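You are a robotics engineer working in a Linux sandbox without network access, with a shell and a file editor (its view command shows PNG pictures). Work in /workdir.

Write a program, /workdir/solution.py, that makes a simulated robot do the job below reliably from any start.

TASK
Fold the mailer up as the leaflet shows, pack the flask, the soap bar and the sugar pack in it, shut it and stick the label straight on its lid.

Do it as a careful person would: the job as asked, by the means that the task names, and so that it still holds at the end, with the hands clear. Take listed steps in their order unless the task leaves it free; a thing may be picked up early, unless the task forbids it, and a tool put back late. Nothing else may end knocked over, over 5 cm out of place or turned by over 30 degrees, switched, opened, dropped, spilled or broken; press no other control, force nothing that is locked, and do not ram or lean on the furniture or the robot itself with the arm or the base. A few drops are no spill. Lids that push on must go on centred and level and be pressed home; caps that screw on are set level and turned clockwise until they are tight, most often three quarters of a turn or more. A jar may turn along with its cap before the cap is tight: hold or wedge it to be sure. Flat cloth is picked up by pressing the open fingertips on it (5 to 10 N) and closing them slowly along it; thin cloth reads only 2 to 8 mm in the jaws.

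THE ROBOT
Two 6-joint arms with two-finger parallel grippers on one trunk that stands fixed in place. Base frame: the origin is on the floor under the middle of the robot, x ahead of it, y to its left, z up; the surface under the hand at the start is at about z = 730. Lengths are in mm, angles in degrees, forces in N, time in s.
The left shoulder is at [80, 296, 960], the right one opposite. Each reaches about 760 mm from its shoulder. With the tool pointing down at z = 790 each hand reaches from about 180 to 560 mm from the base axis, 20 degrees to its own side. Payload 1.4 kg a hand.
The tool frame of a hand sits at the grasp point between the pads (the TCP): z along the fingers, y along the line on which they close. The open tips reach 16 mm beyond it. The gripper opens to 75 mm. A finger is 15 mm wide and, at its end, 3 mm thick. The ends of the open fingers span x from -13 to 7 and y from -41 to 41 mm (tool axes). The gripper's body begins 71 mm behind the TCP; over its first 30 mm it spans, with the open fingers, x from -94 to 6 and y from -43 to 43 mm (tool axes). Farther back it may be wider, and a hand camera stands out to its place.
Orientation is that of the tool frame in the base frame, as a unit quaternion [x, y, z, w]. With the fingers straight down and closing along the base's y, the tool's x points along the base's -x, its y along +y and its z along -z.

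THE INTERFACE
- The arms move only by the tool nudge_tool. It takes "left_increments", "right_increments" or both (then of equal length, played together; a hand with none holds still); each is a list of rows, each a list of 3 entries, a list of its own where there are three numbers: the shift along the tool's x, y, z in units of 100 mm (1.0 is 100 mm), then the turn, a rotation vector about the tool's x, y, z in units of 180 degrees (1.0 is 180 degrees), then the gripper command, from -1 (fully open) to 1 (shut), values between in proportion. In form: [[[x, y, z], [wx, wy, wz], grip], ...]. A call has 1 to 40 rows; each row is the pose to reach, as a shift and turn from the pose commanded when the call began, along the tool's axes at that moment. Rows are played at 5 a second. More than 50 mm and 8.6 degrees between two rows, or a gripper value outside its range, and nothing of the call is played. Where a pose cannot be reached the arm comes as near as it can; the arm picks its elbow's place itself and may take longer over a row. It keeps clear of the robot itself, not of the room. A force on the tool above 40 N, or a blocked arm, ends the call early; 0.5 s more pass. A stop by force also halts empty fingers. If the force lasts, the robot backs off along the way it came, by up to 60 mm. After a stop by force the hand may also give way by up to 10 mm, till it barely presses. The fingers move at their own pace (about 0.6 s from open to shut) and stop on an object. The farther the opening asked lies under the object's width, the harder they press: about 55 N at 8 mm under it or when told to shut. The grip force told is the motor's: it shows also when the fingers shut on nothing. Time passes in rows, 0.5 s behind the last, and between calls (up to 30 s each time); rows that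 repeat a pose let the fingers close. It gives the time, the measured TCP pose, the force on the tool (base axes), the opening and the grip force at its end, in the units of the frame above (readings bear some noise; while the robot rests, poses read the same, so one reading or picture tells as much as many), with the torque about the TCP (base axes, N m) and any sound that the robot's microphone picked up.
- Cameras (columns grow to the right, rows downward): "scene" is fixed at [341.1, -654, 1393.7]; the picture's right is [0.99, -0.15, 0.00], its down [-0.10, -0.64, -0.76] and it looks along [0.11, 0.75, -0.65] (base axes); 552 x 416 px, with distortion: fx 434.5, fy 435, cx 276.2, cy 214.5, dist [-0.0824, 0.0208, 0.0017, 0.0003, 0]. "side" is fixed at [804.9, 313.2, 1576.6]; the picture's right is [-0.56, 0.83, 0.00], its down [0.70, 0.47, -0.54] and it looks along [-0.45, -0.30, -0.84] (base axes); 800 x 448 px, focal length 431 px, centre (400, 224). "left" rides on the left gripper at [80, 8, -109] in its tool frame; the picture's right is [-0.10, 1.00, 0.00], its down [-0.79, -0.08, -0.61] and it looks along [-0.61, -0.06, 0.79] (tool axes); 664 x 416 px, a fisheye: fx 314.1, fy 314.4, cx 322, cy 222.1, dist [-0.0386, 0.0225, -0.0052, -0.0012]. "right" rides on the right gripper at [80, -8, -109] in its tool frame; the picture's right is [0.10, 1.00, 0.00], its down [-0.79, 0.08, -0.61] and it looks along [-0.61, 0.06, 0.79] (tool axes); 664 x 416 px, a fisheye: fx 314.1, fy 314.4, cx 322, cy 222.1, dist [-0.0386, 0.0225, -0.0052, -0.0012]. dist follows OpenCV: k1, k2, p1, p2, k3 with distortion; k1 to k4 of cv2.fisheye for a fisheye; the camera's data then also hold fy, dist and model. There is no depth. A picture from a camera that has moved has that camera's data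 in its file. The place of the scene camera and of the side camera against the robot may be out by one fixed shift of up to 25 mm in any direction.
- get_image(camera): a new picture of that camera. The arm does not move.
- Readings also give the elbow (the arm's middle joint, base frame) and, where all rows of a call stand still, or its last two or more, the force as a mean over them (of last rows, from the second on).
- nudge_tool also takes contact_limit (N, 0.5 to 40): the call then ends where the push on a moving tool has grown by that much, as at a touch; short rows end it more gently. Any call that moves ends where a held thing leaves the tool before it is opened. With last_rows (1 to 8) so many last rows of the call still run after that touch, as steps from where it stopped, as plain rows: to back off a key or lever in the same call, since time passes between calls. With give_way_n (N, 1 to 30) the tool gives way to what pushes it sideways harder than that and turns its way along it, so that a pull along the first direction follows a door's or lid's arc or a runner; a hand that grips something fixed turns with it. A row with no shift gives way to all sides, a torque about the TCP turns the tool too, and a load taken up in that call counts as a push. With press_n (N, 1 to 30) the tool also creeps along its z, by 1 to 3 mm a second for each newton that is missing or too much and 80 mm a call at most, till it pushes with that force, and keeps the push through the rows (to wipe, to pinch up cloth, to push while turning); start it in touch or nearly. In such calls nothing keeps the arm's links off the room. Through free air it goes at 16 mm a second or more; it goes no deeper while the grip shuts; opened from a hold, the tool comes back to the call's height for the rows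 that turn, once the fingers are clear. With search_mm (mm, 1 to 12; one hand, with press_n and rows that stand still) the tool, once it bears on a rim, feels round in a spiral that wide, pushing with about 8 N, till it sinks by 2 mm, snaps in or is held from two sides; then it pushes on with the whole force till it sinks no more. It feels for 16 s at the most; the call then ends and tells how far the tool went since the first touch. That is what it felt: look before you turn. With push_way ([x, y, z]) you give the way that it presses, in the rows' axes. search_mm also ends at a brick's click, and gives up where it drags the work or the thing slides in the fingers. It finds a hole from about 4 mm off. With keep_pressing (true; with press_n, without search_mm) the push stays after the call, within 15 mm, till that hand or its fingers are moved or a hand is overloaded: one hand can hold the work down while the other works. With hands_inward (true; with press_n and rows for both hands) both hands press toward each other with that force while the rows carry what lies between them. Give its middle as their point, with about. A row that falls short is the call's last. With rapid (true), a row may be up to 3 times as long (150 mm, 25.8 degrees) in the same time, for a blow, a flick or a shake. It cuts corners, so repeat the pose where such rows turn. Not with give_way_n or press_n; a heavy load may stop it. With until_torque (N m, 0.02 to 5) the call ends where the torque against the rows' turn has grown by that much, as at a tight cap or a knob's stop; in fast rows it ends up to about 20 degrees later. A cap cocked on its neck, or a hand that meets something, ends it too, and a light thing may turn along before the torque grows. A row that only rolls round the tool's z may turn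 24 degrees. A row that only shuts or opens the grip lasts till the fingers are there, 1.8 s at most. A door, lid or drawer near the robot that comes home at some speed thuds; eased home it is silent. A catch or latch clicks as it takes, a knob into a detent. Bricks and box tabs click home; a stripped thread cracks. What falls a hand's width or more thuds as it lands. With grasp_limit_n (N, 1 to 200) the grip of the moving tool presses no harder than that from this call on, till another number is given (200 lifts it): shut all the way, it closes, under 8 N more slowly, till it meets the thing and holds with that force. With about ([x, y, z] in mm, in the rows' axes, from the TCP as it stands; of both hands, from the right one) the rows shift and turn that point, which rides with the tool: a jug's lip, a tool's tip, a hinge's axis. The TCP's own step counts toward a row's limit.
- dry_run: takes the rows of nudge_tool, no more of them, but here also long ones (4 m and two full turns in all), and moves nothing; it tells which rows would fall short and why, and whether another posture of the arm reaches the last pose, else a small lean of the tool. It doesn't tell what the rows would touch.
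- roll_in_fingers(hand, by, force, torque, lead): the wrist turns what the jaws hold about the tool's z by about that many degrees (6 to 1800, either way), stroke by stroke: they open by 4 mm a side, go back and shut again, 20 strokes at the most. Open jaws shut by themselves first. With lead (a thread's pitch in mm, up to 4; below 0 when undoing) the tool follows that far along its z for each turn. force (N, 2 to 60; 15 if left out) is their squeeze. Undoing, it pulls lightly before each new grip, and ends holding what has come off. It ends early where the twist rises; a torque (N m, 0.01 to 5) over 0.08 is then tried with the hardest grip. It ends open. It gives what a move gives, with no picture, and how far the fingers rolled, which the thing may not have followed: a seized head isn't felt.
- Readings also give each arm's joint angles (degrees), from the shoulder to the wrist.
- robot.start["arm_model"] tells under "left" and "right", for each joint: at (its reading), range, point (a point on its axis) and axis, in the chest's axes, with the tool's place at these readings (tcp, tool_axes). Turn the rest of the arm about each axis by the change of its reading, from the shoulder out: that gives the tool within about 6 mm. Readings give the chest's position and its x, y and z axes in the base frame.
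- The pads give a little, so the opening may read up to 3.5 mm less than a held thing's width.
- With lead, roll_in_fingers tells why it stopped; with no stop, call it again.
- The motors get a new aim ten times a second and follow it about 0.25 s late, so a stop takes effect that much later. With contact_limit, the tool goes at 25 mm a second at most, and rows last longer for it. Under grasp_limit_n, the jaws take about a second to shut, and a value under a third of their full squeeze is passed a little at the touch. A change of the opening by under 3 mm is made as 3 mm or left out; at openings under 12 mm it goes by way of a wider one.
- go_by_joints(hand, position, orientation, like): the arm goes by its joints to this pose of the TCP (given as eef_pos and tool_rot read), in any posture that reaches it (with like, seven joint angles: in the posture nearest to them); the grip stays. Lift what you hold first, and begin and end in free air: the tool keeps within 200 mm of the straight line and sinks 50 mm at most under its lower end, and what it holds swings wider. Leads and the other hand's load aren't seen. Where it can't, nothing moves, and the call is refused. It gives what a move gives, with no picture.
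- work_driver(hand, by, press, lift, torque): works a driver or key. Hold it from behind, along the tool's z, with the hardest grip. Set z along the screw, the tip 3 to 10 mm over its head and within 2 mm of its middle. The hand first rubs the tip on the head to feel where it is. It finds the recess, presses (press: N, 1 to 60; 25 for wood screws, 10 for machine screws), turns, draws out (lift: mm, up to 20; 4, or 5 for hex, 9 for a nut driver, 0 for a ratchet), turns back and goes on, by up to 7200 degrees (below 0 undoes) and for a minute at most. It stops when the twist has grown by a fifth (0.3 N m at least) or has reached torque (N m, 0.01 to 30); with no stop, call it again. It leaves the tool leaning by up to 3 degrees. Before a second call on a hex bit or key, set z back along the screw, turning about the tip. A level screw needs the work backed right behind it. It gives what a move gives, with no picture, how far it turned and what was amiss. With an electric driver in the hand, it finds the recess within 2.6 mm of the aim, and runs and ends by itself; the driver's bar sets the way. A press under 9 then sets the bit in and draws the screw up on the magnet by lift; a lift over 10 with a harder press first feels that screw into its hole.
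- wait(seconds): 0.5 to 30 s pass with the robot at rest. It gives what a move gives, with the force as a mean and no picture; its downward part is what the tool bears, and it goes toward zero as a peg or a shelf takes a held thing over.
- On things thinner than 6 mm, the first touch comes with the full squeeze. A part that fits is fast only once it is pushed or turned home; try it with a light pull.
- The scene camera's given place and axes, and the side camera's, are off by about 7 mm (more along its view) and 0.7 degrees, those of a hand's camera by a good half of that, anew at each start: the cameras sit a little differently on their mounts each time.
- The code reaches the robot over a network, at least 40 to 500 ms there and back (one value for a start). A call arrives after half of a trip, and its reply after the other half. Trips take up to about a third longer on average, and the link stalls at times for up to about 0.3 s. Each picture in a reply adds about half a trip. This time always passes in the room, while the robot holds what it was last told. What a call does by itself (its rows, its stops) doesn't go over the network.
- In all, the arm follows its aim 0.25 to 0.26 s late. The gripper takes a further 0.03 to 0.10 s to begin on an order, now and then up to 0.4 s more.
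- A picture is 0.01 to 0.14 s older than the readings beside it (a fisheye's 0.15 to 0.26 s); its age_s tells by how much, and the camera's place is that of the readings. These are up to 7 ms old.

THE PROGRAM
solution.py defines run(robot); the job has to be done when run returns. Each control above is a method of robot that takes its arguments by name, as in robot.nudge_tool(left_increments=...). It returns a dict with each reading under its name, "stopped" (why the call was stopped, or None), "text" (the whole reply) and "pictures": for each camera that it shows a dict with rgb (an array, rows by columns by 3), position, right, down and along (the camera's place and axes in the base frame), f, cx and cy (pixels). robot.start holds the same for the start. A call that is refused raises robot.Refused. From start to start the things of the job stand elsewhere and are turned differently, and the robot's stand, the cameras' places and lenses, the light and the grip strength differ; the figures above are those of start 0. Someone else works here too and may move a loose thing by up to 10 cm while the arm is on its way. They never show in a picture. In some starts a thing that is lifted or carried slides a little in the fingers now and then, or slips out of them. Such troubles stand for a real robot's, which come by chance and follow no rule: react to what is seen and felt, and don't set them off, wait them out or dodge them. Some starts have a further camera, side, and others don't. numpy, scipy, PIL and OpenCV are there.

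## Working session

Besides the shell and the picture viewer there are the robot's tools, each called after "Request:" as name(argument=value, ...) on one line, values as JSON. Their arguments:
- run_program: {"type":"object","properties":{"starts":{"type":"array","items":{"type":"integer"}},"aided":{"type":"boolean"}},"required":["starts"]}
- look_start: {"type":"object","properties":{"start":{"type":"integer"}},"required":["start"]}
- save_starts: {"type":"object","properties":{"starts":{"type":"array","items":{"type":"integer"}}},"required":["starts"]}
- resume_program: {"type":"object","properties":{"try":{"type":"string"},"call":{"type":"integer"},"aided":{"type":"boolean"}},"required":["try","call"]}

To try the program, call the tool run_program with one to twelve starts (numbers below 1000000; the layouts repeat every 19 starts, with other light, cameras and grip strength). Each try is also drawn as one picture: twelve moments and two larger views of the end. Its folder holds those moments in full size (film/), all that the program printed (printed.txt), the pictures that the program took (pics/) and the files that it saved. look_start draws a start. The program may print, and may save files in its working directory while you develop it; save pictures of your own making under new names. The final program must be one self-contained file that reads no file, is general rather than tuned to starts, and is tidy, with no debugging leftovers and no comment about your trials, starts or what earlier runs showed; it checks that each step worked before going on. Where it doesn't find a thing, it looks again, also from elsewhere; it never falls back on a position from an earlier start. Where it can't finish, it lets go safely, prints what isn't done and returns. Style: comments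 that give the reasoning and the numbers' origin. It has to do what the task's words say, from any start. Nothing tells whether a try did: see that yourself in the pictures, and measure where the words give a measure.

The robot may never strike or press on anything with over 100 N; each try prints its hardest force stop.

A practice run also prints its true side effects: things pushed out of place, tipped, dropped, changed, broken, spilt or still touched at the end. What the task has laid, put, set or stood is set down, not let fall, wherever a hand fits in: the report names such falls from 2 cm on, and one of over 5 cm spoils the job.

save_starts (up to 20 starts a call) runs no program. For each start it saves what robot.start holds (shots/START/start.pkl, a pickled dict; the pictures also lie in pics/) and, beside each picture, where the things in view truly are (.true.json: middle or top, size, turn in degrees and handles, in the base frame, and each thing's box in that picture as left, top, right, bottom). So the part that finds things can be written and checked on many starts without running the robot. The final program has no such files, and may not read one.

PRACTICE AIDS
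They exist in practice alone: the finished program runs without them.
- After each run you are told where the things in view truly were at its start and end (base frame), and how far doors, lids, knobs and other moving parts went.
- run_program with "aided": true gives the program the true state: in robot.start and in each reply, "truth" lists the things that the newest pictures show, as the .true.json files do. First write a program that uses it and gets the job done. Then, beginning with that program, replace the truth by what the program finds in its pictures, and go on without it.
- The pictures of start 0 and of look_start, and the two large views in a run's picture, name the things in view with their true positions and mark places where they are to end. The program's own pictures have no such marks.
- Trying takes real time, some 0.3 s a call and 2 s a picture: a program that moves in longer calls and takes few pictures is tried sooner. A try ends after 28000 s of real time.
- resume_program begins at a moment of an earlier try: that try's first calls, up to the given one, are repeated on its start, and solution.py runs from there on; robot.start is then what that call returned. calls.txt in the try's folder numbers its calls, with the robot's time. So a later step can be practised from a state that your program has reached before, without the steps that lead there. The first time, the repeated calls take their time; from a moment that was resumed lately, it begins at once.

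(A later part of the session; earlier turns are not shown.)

```bash
cd /workdir; cat src/bot.py src/track.py
```

```text
# ---------------------------------------------------------------- moving

UP = np.array([0, 0, 1.0])
PRESS = -12.5 * UP      # N; with the card's friction of 0.35 it holds the blank against the creases' 3 N
LEVERS = (8, 8, 7, 5, 4, 2.5)       # about how far the hand moves (mm) for a degree of each joint


class Stopped(Failure):
    """The robot ended a move early."""


def other(hand):
    return HANDS[hand == 'left']


def span(a, b):
    """About how far the hand moves between two sets of joint angles."""
    return np.abs((b - a) * LEVERS).max()


def route(arm, start, end, free):
    """Stops in joint space with free legs between them: straight, or over the top, or else
    where two trees of random steps meet that grow from both ends."""
    def moved(q, shift, turn=(0, 0, 0)):
        return arm.solve(pose(shift) @ arm.true_pose(q, 0) @ twist([0, 0, 0, *turn]))

    over = [[moved(q, by * UP) for q in ends] for by in (40, 90, 150) for ends in ([start], [end], [start, end])]
    for ways in [[]] + over:
        stops = [start, *ways, end]
        if all(arm.leeway(q) > 0 for q in ways) and all(map(free, stops, stops[1:])):
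            return stops
    chance, trees = np.random.default_rng(0), ([[start]], [[end]])
    for k in range(1200):
        mine, theirs = trees[k % 2], trees[1 - k % 2]
        path = mine[chance.integers(len(mine))]
        q = moved(path[-1], chance.normal(25 * UP, 50), chance.normal(0, 12, 3))
        if arm.leeway(q) > 0 and free(path[-1], q):
            mine.append(path + [q])
            rest = min(theirs, key=lambda one: span(one[-1], q))
            if free(q, rest[-1]):
                return (mine[-1] + rest[::-1])[::-1 if k % 2 else 1]
    raise Failure(f'the {arm.hand} hand finds no free way')


class Bot:
    """Moves the hands along true poses, making up for the arms' errors, softness and friction."""
    to_beat = -np.inf       # while options are compared, a rating under this need not be worked out in full

    def __init__(self, robot):
        self.robot = robot
        self.arms = {hand: Arm(robot.start, hand) for hand in HANDS}
        self.tracker = Tracker(self.arms)
        self.things = {}            # name: Block
        self.gains = {}             # each camera's white balance
        self.clicks = dict.fromkeys(HANDS, 0)       # heard while this hand moved
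        self.read(robot.start)

    def read(self, reply):
        self.reply = reply
        for arm in self.arms.values():
            arm.take_reading(reply)

    def check(self, condition, trouble):
        if not condition:
            raise Failure(trouble)

    def anchor(self, hand):
        """Rows count from the robot's last command, which is not known at the start or after a stop.
        A move by the joints, to where the hand already is, sets it."""
        arm = self.arms[hand]
        T = arm.read_pose(arm.goal)
        self.robot.go_by_joints(hand=hand, position=T[:3, 3].tolist(), like=np.insert(arm.goal, 2, 0).tolist(),
                                orientation=Rotation.from_matrix(T[:3, :3]).as_quat().tolist())
        arm.told, arm.adrift = arm.goal, False
        self.read(self.robot.wait(seconds=0.5))

    def picture(self, name, data=None):
        picture = Picture(name, data or self.robot.get_image(camera=name)['pictures'][name])
        if name in HANDS:
            picture.q, picture.way = self.arms[name].q, self.arms[name].way
        picture.T = self.tracker.camera(picture)[0]
        picture.colour = picture.rgb * self.gains.get(name, np.float32(1))
        picture.covered = np.zeros(picture.rgb.shape[:2], np.uint8)
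        for arm in self.arms.values():
            draw_arm(picture.covered, picture, arm)
        return picture

    def glance(self, *names, moved=0, changed=None):
        """Take pictures and bring the mailer's state up to date. It may have moved by about so many mm,
        and these creases are now expected at these angles. Returns how many edge points fit."""
        pictures = [self.picture(name) for name in names]
        self.tracker.loosen(moved, changed or {})
        self.tracker.search(pictures)
        return sum(self.tracker.observe(picture) for picture in pictures)

    def look(self, *names, moved=2, changed=None):
        """As glance; where the mailer is not as expected, all cameras search for it."""
        self.check(self.glance(*names, moved=moved, changed=changed) or self.glance('scene', *HANDS, moved=20),
                   'the mailer cannot be made out')

    def send(self, hand, table, **options):
        """Play rows of commanded joint angles and opening, split where they pass the robot's 50 mm and 8.6 degrees."""
        arm = self.arms[hand]
        table = np.vstack([[*arm.told, arm.opening], table])
        poses = [arm.read_pose(row[:6]) for row in table]
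        parts = [int(np.divide(gap(A, B), (45, 7.5)).max()) + 1 for A, B in zip(poses, poses[1:])]
        at = np.concatenate([i + np.arange(1, n + 1) / n for i, n in enumerate(parts)])
        table = np.array([np.interp(at, np.arange(len(table)), column) for column in table.T]).T
        back, rows = inv(poses[0]), []
        for row in table[:40]:
            step = untwist(back @ arm.read_pose(row[:6]))
            rows.append([(step[:3] / 100).tolist(), (step[3:] / 180).tolist(), 1 - row[6] / 37.5])
        self.read(self.robot.nudge_tool(**{hand + '_increments': rows}, **options))
        self.clicks[hand] += str(self.reply.get('heard')).count('click')
        stopped = self.reply['stopped'] or ''
        number = re.search(r'row (\d+)', stopped)
        done = int(number[1]) if number else len(rows)
        arm.told, arm.opening = table[done - 1, :6], float(table[done - 1, 6])
        if stopped or 'out of reach' in self.reply['text']:
            idle = self.arms[other(hand)]
            kept = [*idle.told, idle.opening]
            for one in (arm, idle) if stopped else (arm,):
                one.told, one.adrift = one.q, True      # the robot now holds the poses that it has got to
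            # Card that slides along the pads also counts as a thing that has left the tool.
            if len(arm.load) or 'left the tool' not in stopped:
                arm.goal, arm.push, idle.push = arm.q, np.zeros(6), np.zeros(6)
                raise Stopped(f'the {hand} hand was stopped ({stopped or "out of reach"})')
            if idle.push.any():
                self.send(idle.hand, [kept])
            done -= 1
        if done < len(table):
            self.send(hand, table[done:], **options)

    def follow(self, hand, joints, openings, push=None, point=TIP, hold=2, **options):
        """Run through these joint angles, each command ahead by the joint's friction lag. The joints are
        springs, so a push (N, at this point of the tool) is made by commanding them further still."""
        arm = self.arms[hand]
        commands, reached = [], arm.q
        for k, q in enumerate(joints):
            way = np.clip((q - reached) / 0.15, -1, 1)
            reached = np.where(np.abs(way) == 1, q, reached)
            share = min((k + 1) / min(len(joints), 4), 1)
            wanted = np.zeros(6) if push is None else arm.give(q, np.asarray(push, float), point)
            command = q + way * np.where(way > 0, arm.lag[1], arm.lag[0]) + (1 - share) * arm.push + share * wanted
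            commands.append(np.clip(command, arm.range[:, 0] + 0.5, arm.range[:, 1] - 0.5))
        arm.goal, arm.push = joints[-1], wanted
        table = np.c_[commands, np.clip(openings, 0, 75)]
        self.send(hand, np.vstack([table] + [table[-1:]] * hold), **options)

    def here(self, hand):
        return self.arms[hand].true_pose(self.arms[hand].goal, 0)

    def go(self, hand, *path, opening=None, speed=20, **options):
        """Lead the hand through these poses in straight lines; speed is in mm per row (5 rows a second).
        The opening is one value, set at once, or a list with a value for each pose."""
        arm = self.arms[hand]
        path = [self.here(hand), *path]
        opening = arm.opening if opening is None else opening
        stops = [opening] * len(path) if np.isscalar(opening) else [arm.opening, *opening]
        joints, openings = [], []
        for A, B, a, b in zip(path, path[1:], stops, stops[1:]):
            length, angle = gap(A, B)
            count = int(max(length / speed, abs(b - a) / speed, angle / min(5, speed / 2))) + 1
            if len(path) == 2 and (arm.push.any() or options.get('push') is not None):
                count = max(count, 4)
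            for t in np.arange(1, count + 1) / count:
                joints.append(arm.solve(between(A, B, t)))
                openings.append(a + t * (b - a))
        worst = min(joints, key=arm.leeway)
        if arm.leeway(worst) < -2:
            raise Failure(f'the {hand} hand cannot reach that far (joints {worst.round()})')
        self.follow(hand, joints, openings, **options)

    def creep(self, hand, T, back):
        """Come to a pose in two equal legs from `back` away; the first shows how far each joint trails here."""
        arm = self.arms[hand]
        self.go(hand, pose(back) @ T, hold=0)
        before = arm.goal
        self.go(hand, pose(np.divide(back, 2)) @ T, speed=6)
        for j in np.flatnonzero(np.abs(arm.goal - before) > 0.4):
            forward = arm.goal[j] > before[j]
            arm.lag[int(forward), j] = np.clip((arm.told[j] - arm.q[j]) * (1 if forward else -1), 0.2, 2)
        self.go(hand, T, speed=6)

    # ------------------------------------------------------------ keeping clear

    def posture(self, hand, T=None, opening=None, tip=None):
        """An arm's balls, as commanded and as they truly are: now, or with its hand at T and, if a tip
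        is given, pressing down with it."""
        arm = self.arms[hand]
        if T is None:
            return balls(arm, arm.told, arm.opening), placed(arm, arm.goal, arm.opening)[1]
        q = arm.solve(T, 0)
        read, true = placed(arm, q, opening, T)
        return read if tip is None else balls(arm, q + arm.give(q, PRESS, tip), opening), true

    def spare(self, body, beside=None, card=None, touching=False, but=()):
        """The room (mm) that an arm has beyond what it needs: from the robot's stand, the table, the things
        on it, the other arm (beside) and the card (a k-d tree). Touching lets the fingers off the last and the table."""
        read, true = body
        free = true[2 * len(ROUGH_FINGER):] if touching else true
        room = [np.maximum(read[:, 0] - PLATFORM[0], read[:, 2] - PLATFORM[1]) - read[:, 3], free[:, 2] - free[:, 3] - TABLE - 8]
        room += [thing.distance(true[:, :3]) - true[:, 3] - 8 for name, thing in self.things.items() if name not in but]
        if beside is not None:
            room += [distance(read, beside[0]) - GUARD, distance(true, beside[1]) - 15]
        if card is not None:
            room.append(card.query(free[:, :3], distance_upper_bound=120)[0] - free[:, 3] - (4 if touching else 12))
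        return min(np.min(r) for r in room)

    def card(self, angles=None, M=None):
        return cKDTree(card_points(self.tracker.M if M is None else M, {**self.tracker.angles, **(angles or {})}))

    def clearance(self, M):
        """How far the card would be from feeder and leaflet, with the mailer at this pose."""
        points = card_points(M, self.tracker.angles)
        return min([np.inf] + [thing.distance(points).min() for name, thing in self.things.items() if name not in ITEMS])

    def rate(self, hand, keys, beside=None, cards=None, but=()):
        """How well a hand fits these poses and openings: 1 with room to spare, below 0 not at all."""
        arm = self.arms[hand]
        worst = min(1, *[(arm.leeway(arm.solve(key[0], 0)) - 1.5) / 10 for key in keys])
        for key, card in zip(keys, cards or [None] * len(keys)):
            if worst > self.to_beat:
                worst = min(worst, self.spare(self.posture(hand, *key), beside, card, True, but) / 15)
        return worst

    def best(self, options, rating):
        """The first option that rates well, or else the best one; and its rating."""
        best, self.to_beat = options[0], -np.inf
        for option in options:
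            score = rating(*option)
            if score > self.to_beat:
                best, self.to_beat = option, score
            if score > 0.7:
                break
        score, self.to_beat = self.to_beat, -np.inf
        return best, score

    def choose(self, options, rating, what):
        option, score = self.best(options, rating)
        self.check(score > -0.3, f'no hand can get at {what}')
        return option

    def travel(self, hand, T, opening=None, speed=30):
        """Go to T through free air, by the joints, round whatever is in the way."""
        arm = self.arms[hand]
        if arm.adrift:
            self.anchor(hand)
        opening = arm.opening if opening is None else opening
        start, end = arm.goal, arm.solve(T)
        if arm.leeway(end) < -2:
            raise Failure(f'the {hand} hand cannot reach that far (joints {end.round()})')
        beside, card, wide = self.posture(other(hand)), self.card(), max(opening, arm.opening)

        def spare(q):
            return self.spare(placed(arm, q, wide), beside, card)

        def steps(a, b, size):
            return np.linspace(a, b, int(span(a, b) / size) + 2)[1:]

        def free(a, b):
            # Where the hand starts or ends close to something, the way must lead straight off it.
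            return all(spare(q) > min(0, *[room + 0.2 * span(q, at) for at, room in ends]) - 2 for q in steps(a, b, 15))

        ends = [(q, spare(q)) for q in (start, end)]
        stops = route(arm, start, end, free)
        joints = np.vstack([steps(a, b, speed) for a, b in zip(stops, stops[1:])])
        self.follow(hand, list(joints), [opening] * len(joints))

    def approach(self, hand, place, opening=None):
        """Travel to the pose that place() gives and have a look; once more if the mailer has moved meanwhile."""
        for _ in range(3):
            T = place()
            self.travel(hand, T, opening)
            self.look(hand)
            if gap(T, place())[0] < 15:
                return
        raise Failure('the mailer does not keep still')

    def park(self, hand):
        T = pose([310, 380 if hand == 'left' else -380, 970], DOWN)
        if gap(T, self.arms[hand].true_pose())[0] > 30:
            self.travel(hand, T)

    # ------------------------------------------------------------ getting one's bearings

    # Poses of the left hand (the right one's mirror them) from which it looks at the blank: x, y from the blank,
    # height, and bearing, pitch and lean. They work each joint through the range in which it is used later.
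    VIEWS = ((330, 60, 210, 180, 0, 0), (450, 220, 150, 90, 25, 0), (330, 130, 140, 180, 10, 40), (340, 60, 130, 100, 25, 30),
             (400, 40, 130, 220, -10, 0), (330, 90, 130, 180, 20, -20), (420, 200, 140, 80, 0, -20))

    def find_mailer(self):
        """Find the blank, and measure each arm's errors on it."""
        for hand in HANDS:
            self.park(hand)
        score, M = max((find_blank(self.picture(name)) for name in ('scene', *HANDS)), key=lambda found: found[0])
        if score < 0.3:
            raise Failure('the flat mailer is not to be seen')
        self.tracker.put(M)
        self.first_look('scene')
        for hand, s in zip(HANDS, (1, -1)):
            good = 0
            for x, y, z, bearing, pitch, lean in self.VIEWS:
                T = pose([x, s * (y + np.clip(s * self.tracker.M[1, 3], 0, 120)), TABLE + z], upright(s * bearing, pitch, s * lean))
                if self.rate(hand, [(T, 75)]) > 0:
                    self.travel(hand, T, 75)
                    good += bool(self.glance(hand) if good > 2 else self.first_look(hand))
            if good < 3:
                raise Failure(f'the {hand} camera does not make out the mailer')
            self.park(hand)

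    def first_look(self, name):
        """A look from a camera whose place is so uncertain that the blank has to be searched for."""
        picture = self.picture(name)
        score, M = find_blank(picture)
        off = gap(M, self.tracker.M) if score else (np.inf, 0)
        if off[0] < 120 and off[1] < 15:
            picture.T = self.tracker.M @ inv(M) @ picture.T
            self.gains[name] = white_balance(picture, card_points(self.tracker.M, {}))
            picture.colour = picture.rgb * self.gains[name]
        return self.tracker.observe(picture)


# ---------------------------------------------------------------- following the mailer in pictures

def profiles(image, uv, normals, offsets):
    """Image values along a line through each pixel."""
    grid = (uv[:, None] + normals[:, None] * offsets[None, :, None]).astype(np.float32)
    return cv2.remap(image, grid[..., 0], grid[..., 1], cv2.INTER_LINEAR, borderMode=cv2.BORDER_REPLICATE)


CARD_COLOUR = np.array([190, 161, 117], np.float32)      # lit card, after white balance


def white_balance(picture, pts):
    """The gains that give the card its known colour; it is expected at most of these points."""
    uv, ok = picture.project(pts)
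    colours = cv2.blur(picture.rgb, (3, 3))[uv[ok, 1].astype(int), uv[ok, 0].astype(int)] + 1.0
    warmth = np.log(colours[:, 0] / colours[:, 2])
    # Whatever the cast, card is this warm; table and hands are 0.4 colder than the card.
    colours = colours[(warmth > 0.2) & (warmth < 0.75) & (colours[:, 1] > 50)]
    if len(colours) < 20:
        return np.ones(3, np.float32)
    return np.float32(CARD_COLOUR / np.median(colours[colours[:, 1] >= np.median(colours[:, 1])], 0))


def is_card(colour):
    red, green, blue = np.moveaxis(colour + 3.0, -1, 0)
    return (red > 1.28 * blue) & (red < 2.5 * blue) & (green > 1.08 * blue) & (red > 1.05 * green) & (red < 1.5 * green)


def silhouette(picture, rims):
    """The pixels that these closed lines of points enclose."""
    mask = np.zeros(picture.rgb.shape[:2], np.uint8)
    uv = np.int32(picture.project(np.vstack(rims))[0] * 8)
    for line in np.split(uv, np.cumsum([len(rim) for rim in rims])[:-1]):
        cv2.fillPoly(mask, [line], 1, shift=3)
    return mask


class Tracker:
    """A Kalman filter over the arms' errors, the fixed cameras' errors and the mailer's state."""

    def __init__(self, arms):
        self.arms = arms
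        spreads = {'left': ARM_SPREAD, 'right': ARM_SPREAD,
                   'scene': [14, 14, 16, 0.7, 0.7, 0.7], 'mailer': [100, 100, 0.01, 0.01, 0.01, 20] + [0.01] * len(CREASES)}
        ends = np.cumsum([len(s) for s in spreads.values()])
        self.block = {name: np.arange(end - len(s), end) for (name, s), end in zip(spreads.items(), ends)}
        self.x = np.zeros(ends[-1])
        self.P = np.diag(np.concatenate(list(spreads.values())) ** 2)

    @staticmethod
    def unpack(y):
        M = pose([y[0], y[1], TABLE + y[2]], rot('z', y[5]) @ from_rotvec(np.radians([y[3], y[4], 0])))
        return M, dict(zip(CREASES, y[6:]))

    @property
    def M(self):
        return self.unpack(self.x[self.block['mailer']])[0]

    @property
    def angles(self):
        return self.unpack(self.x[self.block['mailer']])[1]

    def expect(self, index, value, spread):
        """Forget what was known of one number of the state."""
        self.P[index, :] = self.P[:, index] = 0
        self.P[index, index] = spread ** 2
        self.x[index] = value

    def put(self, M):
        """The mailer has been moved to this pose."""
        self.x[self.block['mailer'][[0, 1, 5]]] = *M[:2, 3], yaw(M)

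    def loosen(self, moved, changed):
        mailer = self.block['mailer']
        self.P[mailer[[0, 1, 5]], mailer[[0, 1, 5]]] += np.array([moved, moved, moved / 2]) ** 2
        for crease, angle in changed.items():
            self.expect(mailer[6 + CREASES.index(crease)], angle, 8)

    def camera(self, picture):
        """The camera's expected pose, and how it changes with the state."""
        name, block = picture.name, self.block[picture.name]
        H = np.zeros((6, len(self.x)))
        if name in HANDS:
            def place(errors):
                return self.arms[name].camera(picture.q, picture.way, errors)
        else:
            def place(errors):
                return picture.given @ twist(errors)
        C = place(self.x[block])
        for i, step in zip(block, np.eye(len(block)) * 0.01):
            H[:, i] = untwist(inv(C) @ place(self.x[block] + step)) / 0.01
        return C, H

    def edge_points(self, y, C, chosen, height):
        """Border points in the camera's frame; y holds the camera's correction and the mailer's state."""
        poses = np.array(list(panel_poses(*self.unpack(y[6:])).values()))
        T = (inv(C @ twist(y[:6])) @ poses)[EDGE_PANEL[chosen]]
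        return np.einsum('nij,nj->ni', T[:, :3], np.c_[EDGE_AT[chosen], height, np.ones(len(chosen))])

    def outline(self, y, C, picture):
        """The border points that should stand against something other than card."""
        poses = panel_poses(*self.unpack(y[6:]))
        T = np.array(list(poses.values()))[EDGE_PANEL]
        camera = C @ twist(y[:6])
        eye = camera[:3, 3]
        above = np.einsum('ni,ni->n', eye - T[:, :3, 3], T[:, :3, 2]) > CARD / 2
        height = np.where(above, CARD, 0)
        pts = np.einsum('nij,nj->ni', T[:, :3], np.c_[EDGE_AT, height, np.ones(len(T))])
        out = np.einsum('nij,nj->ni', T[:, :3, :2], EDGE_OUT)
        uv, ok = picture.project(pts, camera)
        along = unit(picture.project(pts + np.cross(out, T[:, :3, 2]), camera)[0] - uv)
        normal = np.c_[along[:, 1], -along[:, 0]]
        normal *= np.sign(np.einsum('ni,ni->n', picture.project(pts + out, camera)[0] - uv, normal))[:, None]
        reach = np.linalg.norm(pts - eye, axis=1)
        ok &= first_hit(poses, eye, pts - out * 0.5)[0] > reach - 6
        ok &= first_hit(poses, eye, eye + picture.rays(uv + 2.5 * normal) @ camera[:3, :3].T)[1] < 0
        ok &= ~profiles(picture.covered, uv, normal, np.array([-2.0, 2.0])).any(1)
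        chosen = np.flatnonzero(ok)
        return chosen, height[chosen], uv[chosen], normal[chosen]

    @staticmethod
    def find_edges(picture, uv, normal, reach):
        """Offsets (px) along the normals to the nearest strong step from card to something else."""
        limit = np.ceil(reach.max()) + 3
        s = np.arange(-limit, limit + 0.1, 0.5)
        colour = profiles(picture.colour, uv, normal, s)
        red, blue = colour[..., 0], colour[..., 2]
        warmth = (red - blue) / (red + blue + 10)
        drop = -2 * gaussian_filter1d(red - 1.1 * blue, 1.5, axis=1, order=1)
        good = (np.roll(warmth, 5, 1) > 0.16) & (np.roll(warmth, -4, 1) < 0.14) & (np.abs(s) <= reach[:, None])
        good &= profiles(picture.covered, uv, normal, s) == 0
        score = np.where(good, drop, 0) * np.exp(-0.5 * (s / reach[:, None]) ** 2)
        k = np.clip(score.argmax(1), 1, len(s) - 2)
        i = np.arange(len(k))
        a, b, c = drop[i, k - 1], drop[i, k], drop[i, k + 1]
        return s[k] + 0.5 * np.clip(0.5 * (a - c) / np.minimum(a - 2 * b + c, -1e-6), -1, 1), score[i, k] > 3

    def search(self, pictures):
        """Shift and turn the mailer, and its doubtful creases, till its silhouette best covers the card in these pictures."""
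        mailer = self.block['mailer']
        y0, y = self.x[mailer], self.x[mailer]
        doubt = np.diag(np.linalg.inv(self.P))[mailer] ** -0.5
        doubt[[0, 1, 5]] = np.hypot(doubt[[0, 1, 5]], (2, 2, 1))
        # A pixel counts by its width in mm, which makes an error of one pixel cost the same in every camera.
        votes = [np.float32(np.where(is_card(cv2.blur(p.colour, (3, 3))), 1.0, p.covered - 1.0)
                            * np.linalg.norm(p.T[:3, 3] - self.M[:3, 3]) / p.f[0]) for p in pictures]

        def score(y):
            poses = panel_poses(*self.unpack(y))
            rims = [apply(poses[name], RIMS[name]) for name in PANELS]
            agreement = sum(np.vdot(vote, silhouette(p, rims)) for p, vote in zip(pictures, votes))
            return agreement - 60 * np.log1p(((y - y0) / doubt) ** 2).sum()

        for _ in range(8):
            before = y
            for k in (0, 1, 5, *6 + np.flatnonzero(doubt[6:] > 2.5)):
                steps = np.array([2, 4, 7, 11, 16, 24, 36, 54, 80]) / (2 if k == 5 else 1)
                trials = [y + step * np.eye(len(y))[k] for step in (*steps, *-steps)]
                y = max([y] + [trial for trial in trials if k < 6 or -8 < trial[k] < 150], key=score)
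            if y is before:
                break
        self.x[mailer] = y
        self.P[mailer, mailer] += (y - y0) ** 2

    def observe(self, picture):
        """Fit the model's edges to a picture and take the result into the state. Returns the points that fit."""
        name = picture.name
        C, H = self.camera(picture)
        mailer = self.block['mailer']
        H = np.vstack([H, np.eye(len(self.x))[mailer]])
        y0 = np.r_[np.zeros(6), self.x[mailer]]
        prior = H @ self.P @ H.T
        if name in HANDS:
            prior[:6, :6] += np.diag([0.4] * 3 + [0.1] * 3) ** 2      # what the arm model leaves over
        firmness = np.linalg.inv(prior)
        y, spread = np.r_[untwist(inv(C) @ picture.T), y0[6:]], prior
        for shrink in (1, 0.6, 0.35, 0.2, 0.1, 0.05, 0.02, 0, 0):
            chosen, height, uv, normal = self.outline(y, C, picture)
            if len(chosen) < 10:
                return 0
            J = np.array([np.einsum('ni,ni->n', picture.pixels(self.edge_points(y + d, C, chosen, height))[0] - uv, normal)
                          for d in np.eye(len(y)) * 0.01]).T / 0.01
            doubt = np.sqrt(np.einsum('ni,ij,nj->n', J, prior, J))
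            reach = np.clip(2 * shrink * np.minimum(doubt, 22), 2, 44)
            offset, found = self.find_edges(picture, uv, normal, reach)
            step = np.zeros(len(y))
            for _ in range(6):
                # Neighbouring points share their errors, so each counts as if it were 1 px uncertain.
                weight = found / (1 + ((offset - J @ step) / (reach / 4)) ** 2) / (reach / 2) ** 2
                spread = np.linalg.inv(J.T @ (J * weight[:, None]) + firmness)
                step = spread @ (J.T @ (weight * offset) - firmness @ (y - y0))
            y = y + step
        fitting = int(np.sum(found & (np.abs(offset - J @ step) < 1)))
        picture.T = C @ twist(y[:6])
        picture.fit = (fitting, len(chosen), (y - y0) @ firmness @ (y - y0), y[:6])
        if fitting < 0.3 * len(chosen):
            return 0
        gain = self.P @ H.T @ firmness
        self.x += gain @ (y - y0)
        self.P -= gain @ (prior - spread) @ gain.T
        self.P = (self.P + self.P.T) / 2
        for hand in HANDS:
            self.arms[hand].errors = self.x[self.block[hand]]
        return fitting
```

```bash
cd /workdir; cat src/dev.py exp/common.py tools/calls.py tools/build.py
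```

```text
import pickle, json, time, base64, zlib, traceback
np.set_printoptions(precision=2, suppress=True, linewidth=200)
class Dev:
    """development wrapper: logs all calls"""
    def __init__(s, robot):
        s.r = robot; s.start = robot.start; s.Refused = robot.Refused; s.n = N0; s.txt = open('log.txt', 'w'); s.bot = None; s.strict = False; s.verbose = False
        s.log = [('start', {}, robot.start, {})]; s.truth = {}; s.note(robot.start)
    def note(s, r):
        s.fresh = []
        for t in r.get('truth') or []:
            s.truth[t['name']] = t; s.fresh.append(t['name'])
        for n in list(s.fresh):
            w = 'mailer ' + n.split()[-2] + ' wall' if n.endswith(' ear') else None
            if w and w not in s.fresh and np.hypot(*s.truth[n]['axis'][:2]) < 0.5:
                a = s.truth[n]['axis']; y = np.radians(s.truth['mailer']['yaw']); out = np.array([-np.sin(y), np.cos(y)]) * (1 if 'back' in n else -1)
                s.truth[w] = dict(now=float(np.degrees(np.arctan2(abs(a[2]), np.sign(a[2]) * out @ a[:2])))); s.fresh.append(w)
    def say(s, *a):
        s.txt.write(' '.join(map(str, (f'[{s.n}]', *a))) + '\n'); s.txt.flush()
    def angles(s):
        m = s.truth.get('mailer', {})
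        return f"M{m.get('centre')} {m.get('yaw')} t{m.get('tilt')} " + ' '.join(f"{''.join(w[0] for w in n.split()[1:])}={s.truth[n]['now']:.1f}" for n in sorted(s.fresh) if abs(s.truth[n].get('now', 0)) > 0.25)
    def __getattr__(s, name):
        f = getattr(s.r, name)
        def call(**kw):
            r = f(**kw); s.n += 1; s.note(r)
            ex = {}
            if s.bot: ex = {h: dict(told=a.told.copy(), goal=a.goal.copy(), q=a.q.copy(), way=a.way.copy()) for h, a in s.bot.arms.items()}; ex['x'] = s.bot.tracker.x.copy()
            s.log.append((name, kw, r, ex))
            odd = [l for l in r['text'].split('\n') if l and not l.startswith(('time', 'left_', 'right_', 'chest', 'taken', 'stops so far')) and 'joints allow' not in l]
            if odd or r['stopped']: s.say('ODD', [o[:70] for o in odd])
            if s.strict and name != 'dry_run' and ('out of reach' in r['text'] or r['stopped'] and 'contact_limit' not in kw): raise RuntimeError('stop')
            return r
        return call
    def state(s):
        b = s.bot
        def plain(o):
            if type(o).__module__ == Bot.__module__ and not isinstance(o, (Dev, Picture)):
                return ('OBJ', type(o).__name__, {k: plain(v) for k, v in o.__dict__.items() if k not in ('robot', 'reply', 'bot') and not (isinstance(o, Tracker) and k == 'arms')})
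            if isinstance(o, dict): return {k: plain(v) for k, v in o.items()}
            if isinstance(o, (Picture, Dev)): return None
            return o
        return pickle.dumps((s.n, plain(b)))
    def mark(s, name):
        open(f'mark_{name}.pkl', 'wb').write(s.state()); s.say('MARK', name)
    def restore(s):
        def build(o):
            if isinstance(o, tuple) and len(o) == 3 and isinstance(o[0], str) and o[0] == 'OBJ':
                x = object.__new__(globals()[o[1]]); x.__dict__.update({k: build(v) for k, v in o[2].items()}); return x
            if isinstance(o, dict): return {k: build(v) for k, v in o.items()}
            return o
        b = build(pickle.loads(zlib.decompress(base64.b64decode(STATE)))[1]); b.tracker.arms = b.arms; b.robot = s; s.bot = b; b.reply = s.start
        return b
    def save(s):
        pickle.dump(s.log, open('log.pkl', 'wb'))

def run(robot):
    d = Dev(robot)
    try:
        experiment(d)
    except Exception:
        t = [l[:150] for l in traceback.format_exc().split("\n") if l.strip(" ~^")]; d.say("\n".join(t[3:5] + t[-3:]))
    finally:
        d.save()
        if d.bot: d.mark('end')

TRUE = {'mailer front wall': 'front', 'mailer back wall': 'back', 'mailer lid': 'lid', 'mailer tuck flap': 'tuck'}
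for _s in HANDS: TRUE.update({f'mailer {_s} {a}': f'{_s} {c}' for a, c in (('inner wall', 'inner'), ('outer wall', 'outer'), ('wall top', 'top'), ('front ear', 'front ear'), ('back ear', 'back ear'), ('lid wing', 'wing'))})
MOCK = globals().get('MOCK', False)
def now(d): return {TRUE[k]: v['now'] for k, v in d.truth.items() if k in TRUE}
def where(b, h, point=TIP): return apply(inv(b.tracker.M) @ b.arms[h].true_pose(), point).round(1)
def tips(b, h): w = b.arms[h].width / 2; return f"{where(b, h, [0, -w, 16])}{where(b, h, [0, w, 16])} f{b.arms[h].squeeze}"
def aided_look(b, *names, moved=0, changed=None):
    d = b.robot; tr = b.tracker; ps = []; before = tr.x.copy(), tr.P.copy()
    for name in names: ps.append(b.picture(name))
    tr.loosen(moved, changed or {})
    for k in range(len(names)): d.log[-1 - k][3].update(P=tr.P.astype(np.float64), x0=tr.x.copy(), changed=changed, moved=moved, true=now(d), fresh=list(d.fresh), names=names)
    if not MOCK and d.helped:
        for k, v in now(d).items(): tr.expect(tr.block['mailer'][6 + CREASES.index(k)], v, 0.3)
    tr.search(ps); n = [tr.observe(p) for p in ps]
    wrong = ' '.join(f"{short(k)}{tr.angles[k]:.0f}/{v:.0f}" for k, v in now(d).items() if abs(tr.angles[k] - v) > 5)
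    m = d.truth.get('mailer'); off = np.r_[tr.M[:2, 3] - m['centre'][:2], wrap(yaw(tr.M) - m['yaw'])] if m else np.zeros(3)
    jump = np.abs(off - getattr(d, 'off', 0)).max() > 3 if 'off' in d.__dict__ else True
    if not MOCK and (changed or d.verbose or not all(n) or jump or wrong != d.__dict__.get('wrong')):
        d.say('look', ''.join(x[0] for x in names), *[f"{a}/{getattr(p, 'fit', [0, 0])[1]}" for a, p in zip(n, ps)], f'off{off.round()}' if jump else '', *[f'{short(k)}~{v:.0f}' for k, v in list((changed or {}).items())[:4]], f'WRONG {wrong}' if wrong and wrong != d.__dict__.get('wrong') else '', d.angles())
    d.wrong = wrong
    if jump: d.off = off
    return sum(n)
def short(k): return ''.join(w[0] for w in k.split()) if ' ' in k else k[:2]
def aid(helped=False):
    Dev.helped = helped
    Bot.glance = aided_look
    choose, go = Folder.choose, Bot.go
    def chosen(b, options, rating, what):
        o = choose(b, options, rating, what); s = f"{what[4:]} {' '.join(str(x) if np.isscalar(x) else str(np.round(x[:2, 3] if np.ndim(x) == 2 else x)) for x in o)}"
        if what != 'a view' and s != b.robot.__dict__.get('chosen'): b.robot.say(s, round(rating(*o), 1))
        b.robot.chosen = s; return o
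    def went(b, h, *a, **k):
        go(b, h, *a, **k); d = b.robot
        if d.verbose: d.say(h[0], tips(b, h), d.angles())
    Folder.choose, Bot.go = chosen, went
def whole(d, last=99, first=None):
    """the job from its start or from a saved state on"""
    aid(); b = d.bot = d.restore() if STATE else Job(d)
    globals()['print'] = d.say
    for k in range(getattr(b, 'stage', 0) if first is None else first, min(len(STAGES), last + 1)):
        t = time.process_time(); b.stage = k
        if not b.attempt(*STAGES[k]): d.say('GIVEN UP', k); break
        b.stage = k + 1; open(f'mark_{k}.pkl', 'wb').write(d.state())
        d.say('DONE', k, STAGES[k][1], f'{time.process_time() - t:.0f}s', *([f"{n[:4]}{np.r_[x.T[:2, 3] - (d.truth[n]['centre'][:2] + d.off[:2] if n in d.truth and n in LOOKS else 0), yaw(x.T) - (d.truth[n]['yaw'] if n in d.truth and n in LOOKS else 0)].round()}" for n, x in b.things.items()] if k == 1 and not MOCK else []))
    else:
        if last > 50: b.withdraw()
    return b
"""calls.py RUN lo hi: fingertips in the true mailer frame (gauge-corrected) and what changed, call by call"""
import sys,re; sys.path.insert(0,'/workdir/tools')
from lib import *
run,lo,hi=sys.argv[1],int(sys.argv[2]),int(sys.argv[3]); S=states(run); TT=truths(run); b=up(bot_from(run,'end')); n0=min(S); last={}; m0=None
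def short(k): return ''.join(w[0] for w in k.split()) if ' ' in k else {'lid':'lid'}.get(k,k[:2])
ref=int(sys.argv[4]) if len(sys.argv)>4 else lo
set_state(b,S[ref][1]); G=b.tracker.M@inv(tpose(TT[ref-n0]['mailer']))
for n in range(lo,min(hi,max(S))+1):
    ang,ex,r,nm,kw=S[n]; m=TT[n-n0]['mailer']; s=''
    if nm=='nudge_tool':
        h='left' if 'left_increments' in kw else 'right'; a=b.arms[h]; set_state(b,ex); q=np.array(r[h+'_joint angles'])[a.USED]
        p=apply(inv(G@tpose(m))@a.true_pose(q,0),TIP); s=f"{h[0]} {p[0]:.0f},{p[1]:.0f},{p[2]:.0f} w{r[h+'_grip_width']:.0f}"
    M=(*m['centre'][:2],m['yaw'],m['tilt']); ch=[]
    if m0 is None or np.abs(np.subtract(M,m0)).max()>1.5: ch.append('M%d,%d,%d'%M[:3]+(f' t{M[3]}' if M[3] else '')); m0=M
    for k,v in ang.items():
        if abs(v-last.get(k,0))>=2.5: ch.append(f'{short(k)}={v:.0f}'); last[k]=v
    odd=[l[:230] for l in r['text'].split('\n') if 'out of reach' in l or 'heard' in l]
    if ch or odd or (s and os.environ.get('ALL')): print(n,s,*ch,*odd)
import sys,glob,pickle,base64,zlib
from where import folder
parts=open('/workdir/src/ORDER').read().split()
s=''.join(open(f'/workdir/src/{n}.py').read() for n in parts)
s+='\nN0 = 0\nSTATE = None\n'
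if len(sys.argv)>2:
    f=folder(sys.argv[2])+f'/mark_{sys.argv[3]}.pkl'; raw=open(f,'rb').read()
    n=pickle.loads(raw)[0]; print('resume',f.split('/')[-2],'call',n)
    s+=f'N0 = {n}\nSTATE = {base64.b64encode(zlib.compress(raw))!r}\n'
s+=open('/workdir/src/dev.py').read()+open('/workdir/exp/common.py').read()+open(f'/workdir/exp/{sys.argv[1]}.py').read()
compile(s,'solution.py','exec'); open('/workdir/solution.py','w').write(s)
```

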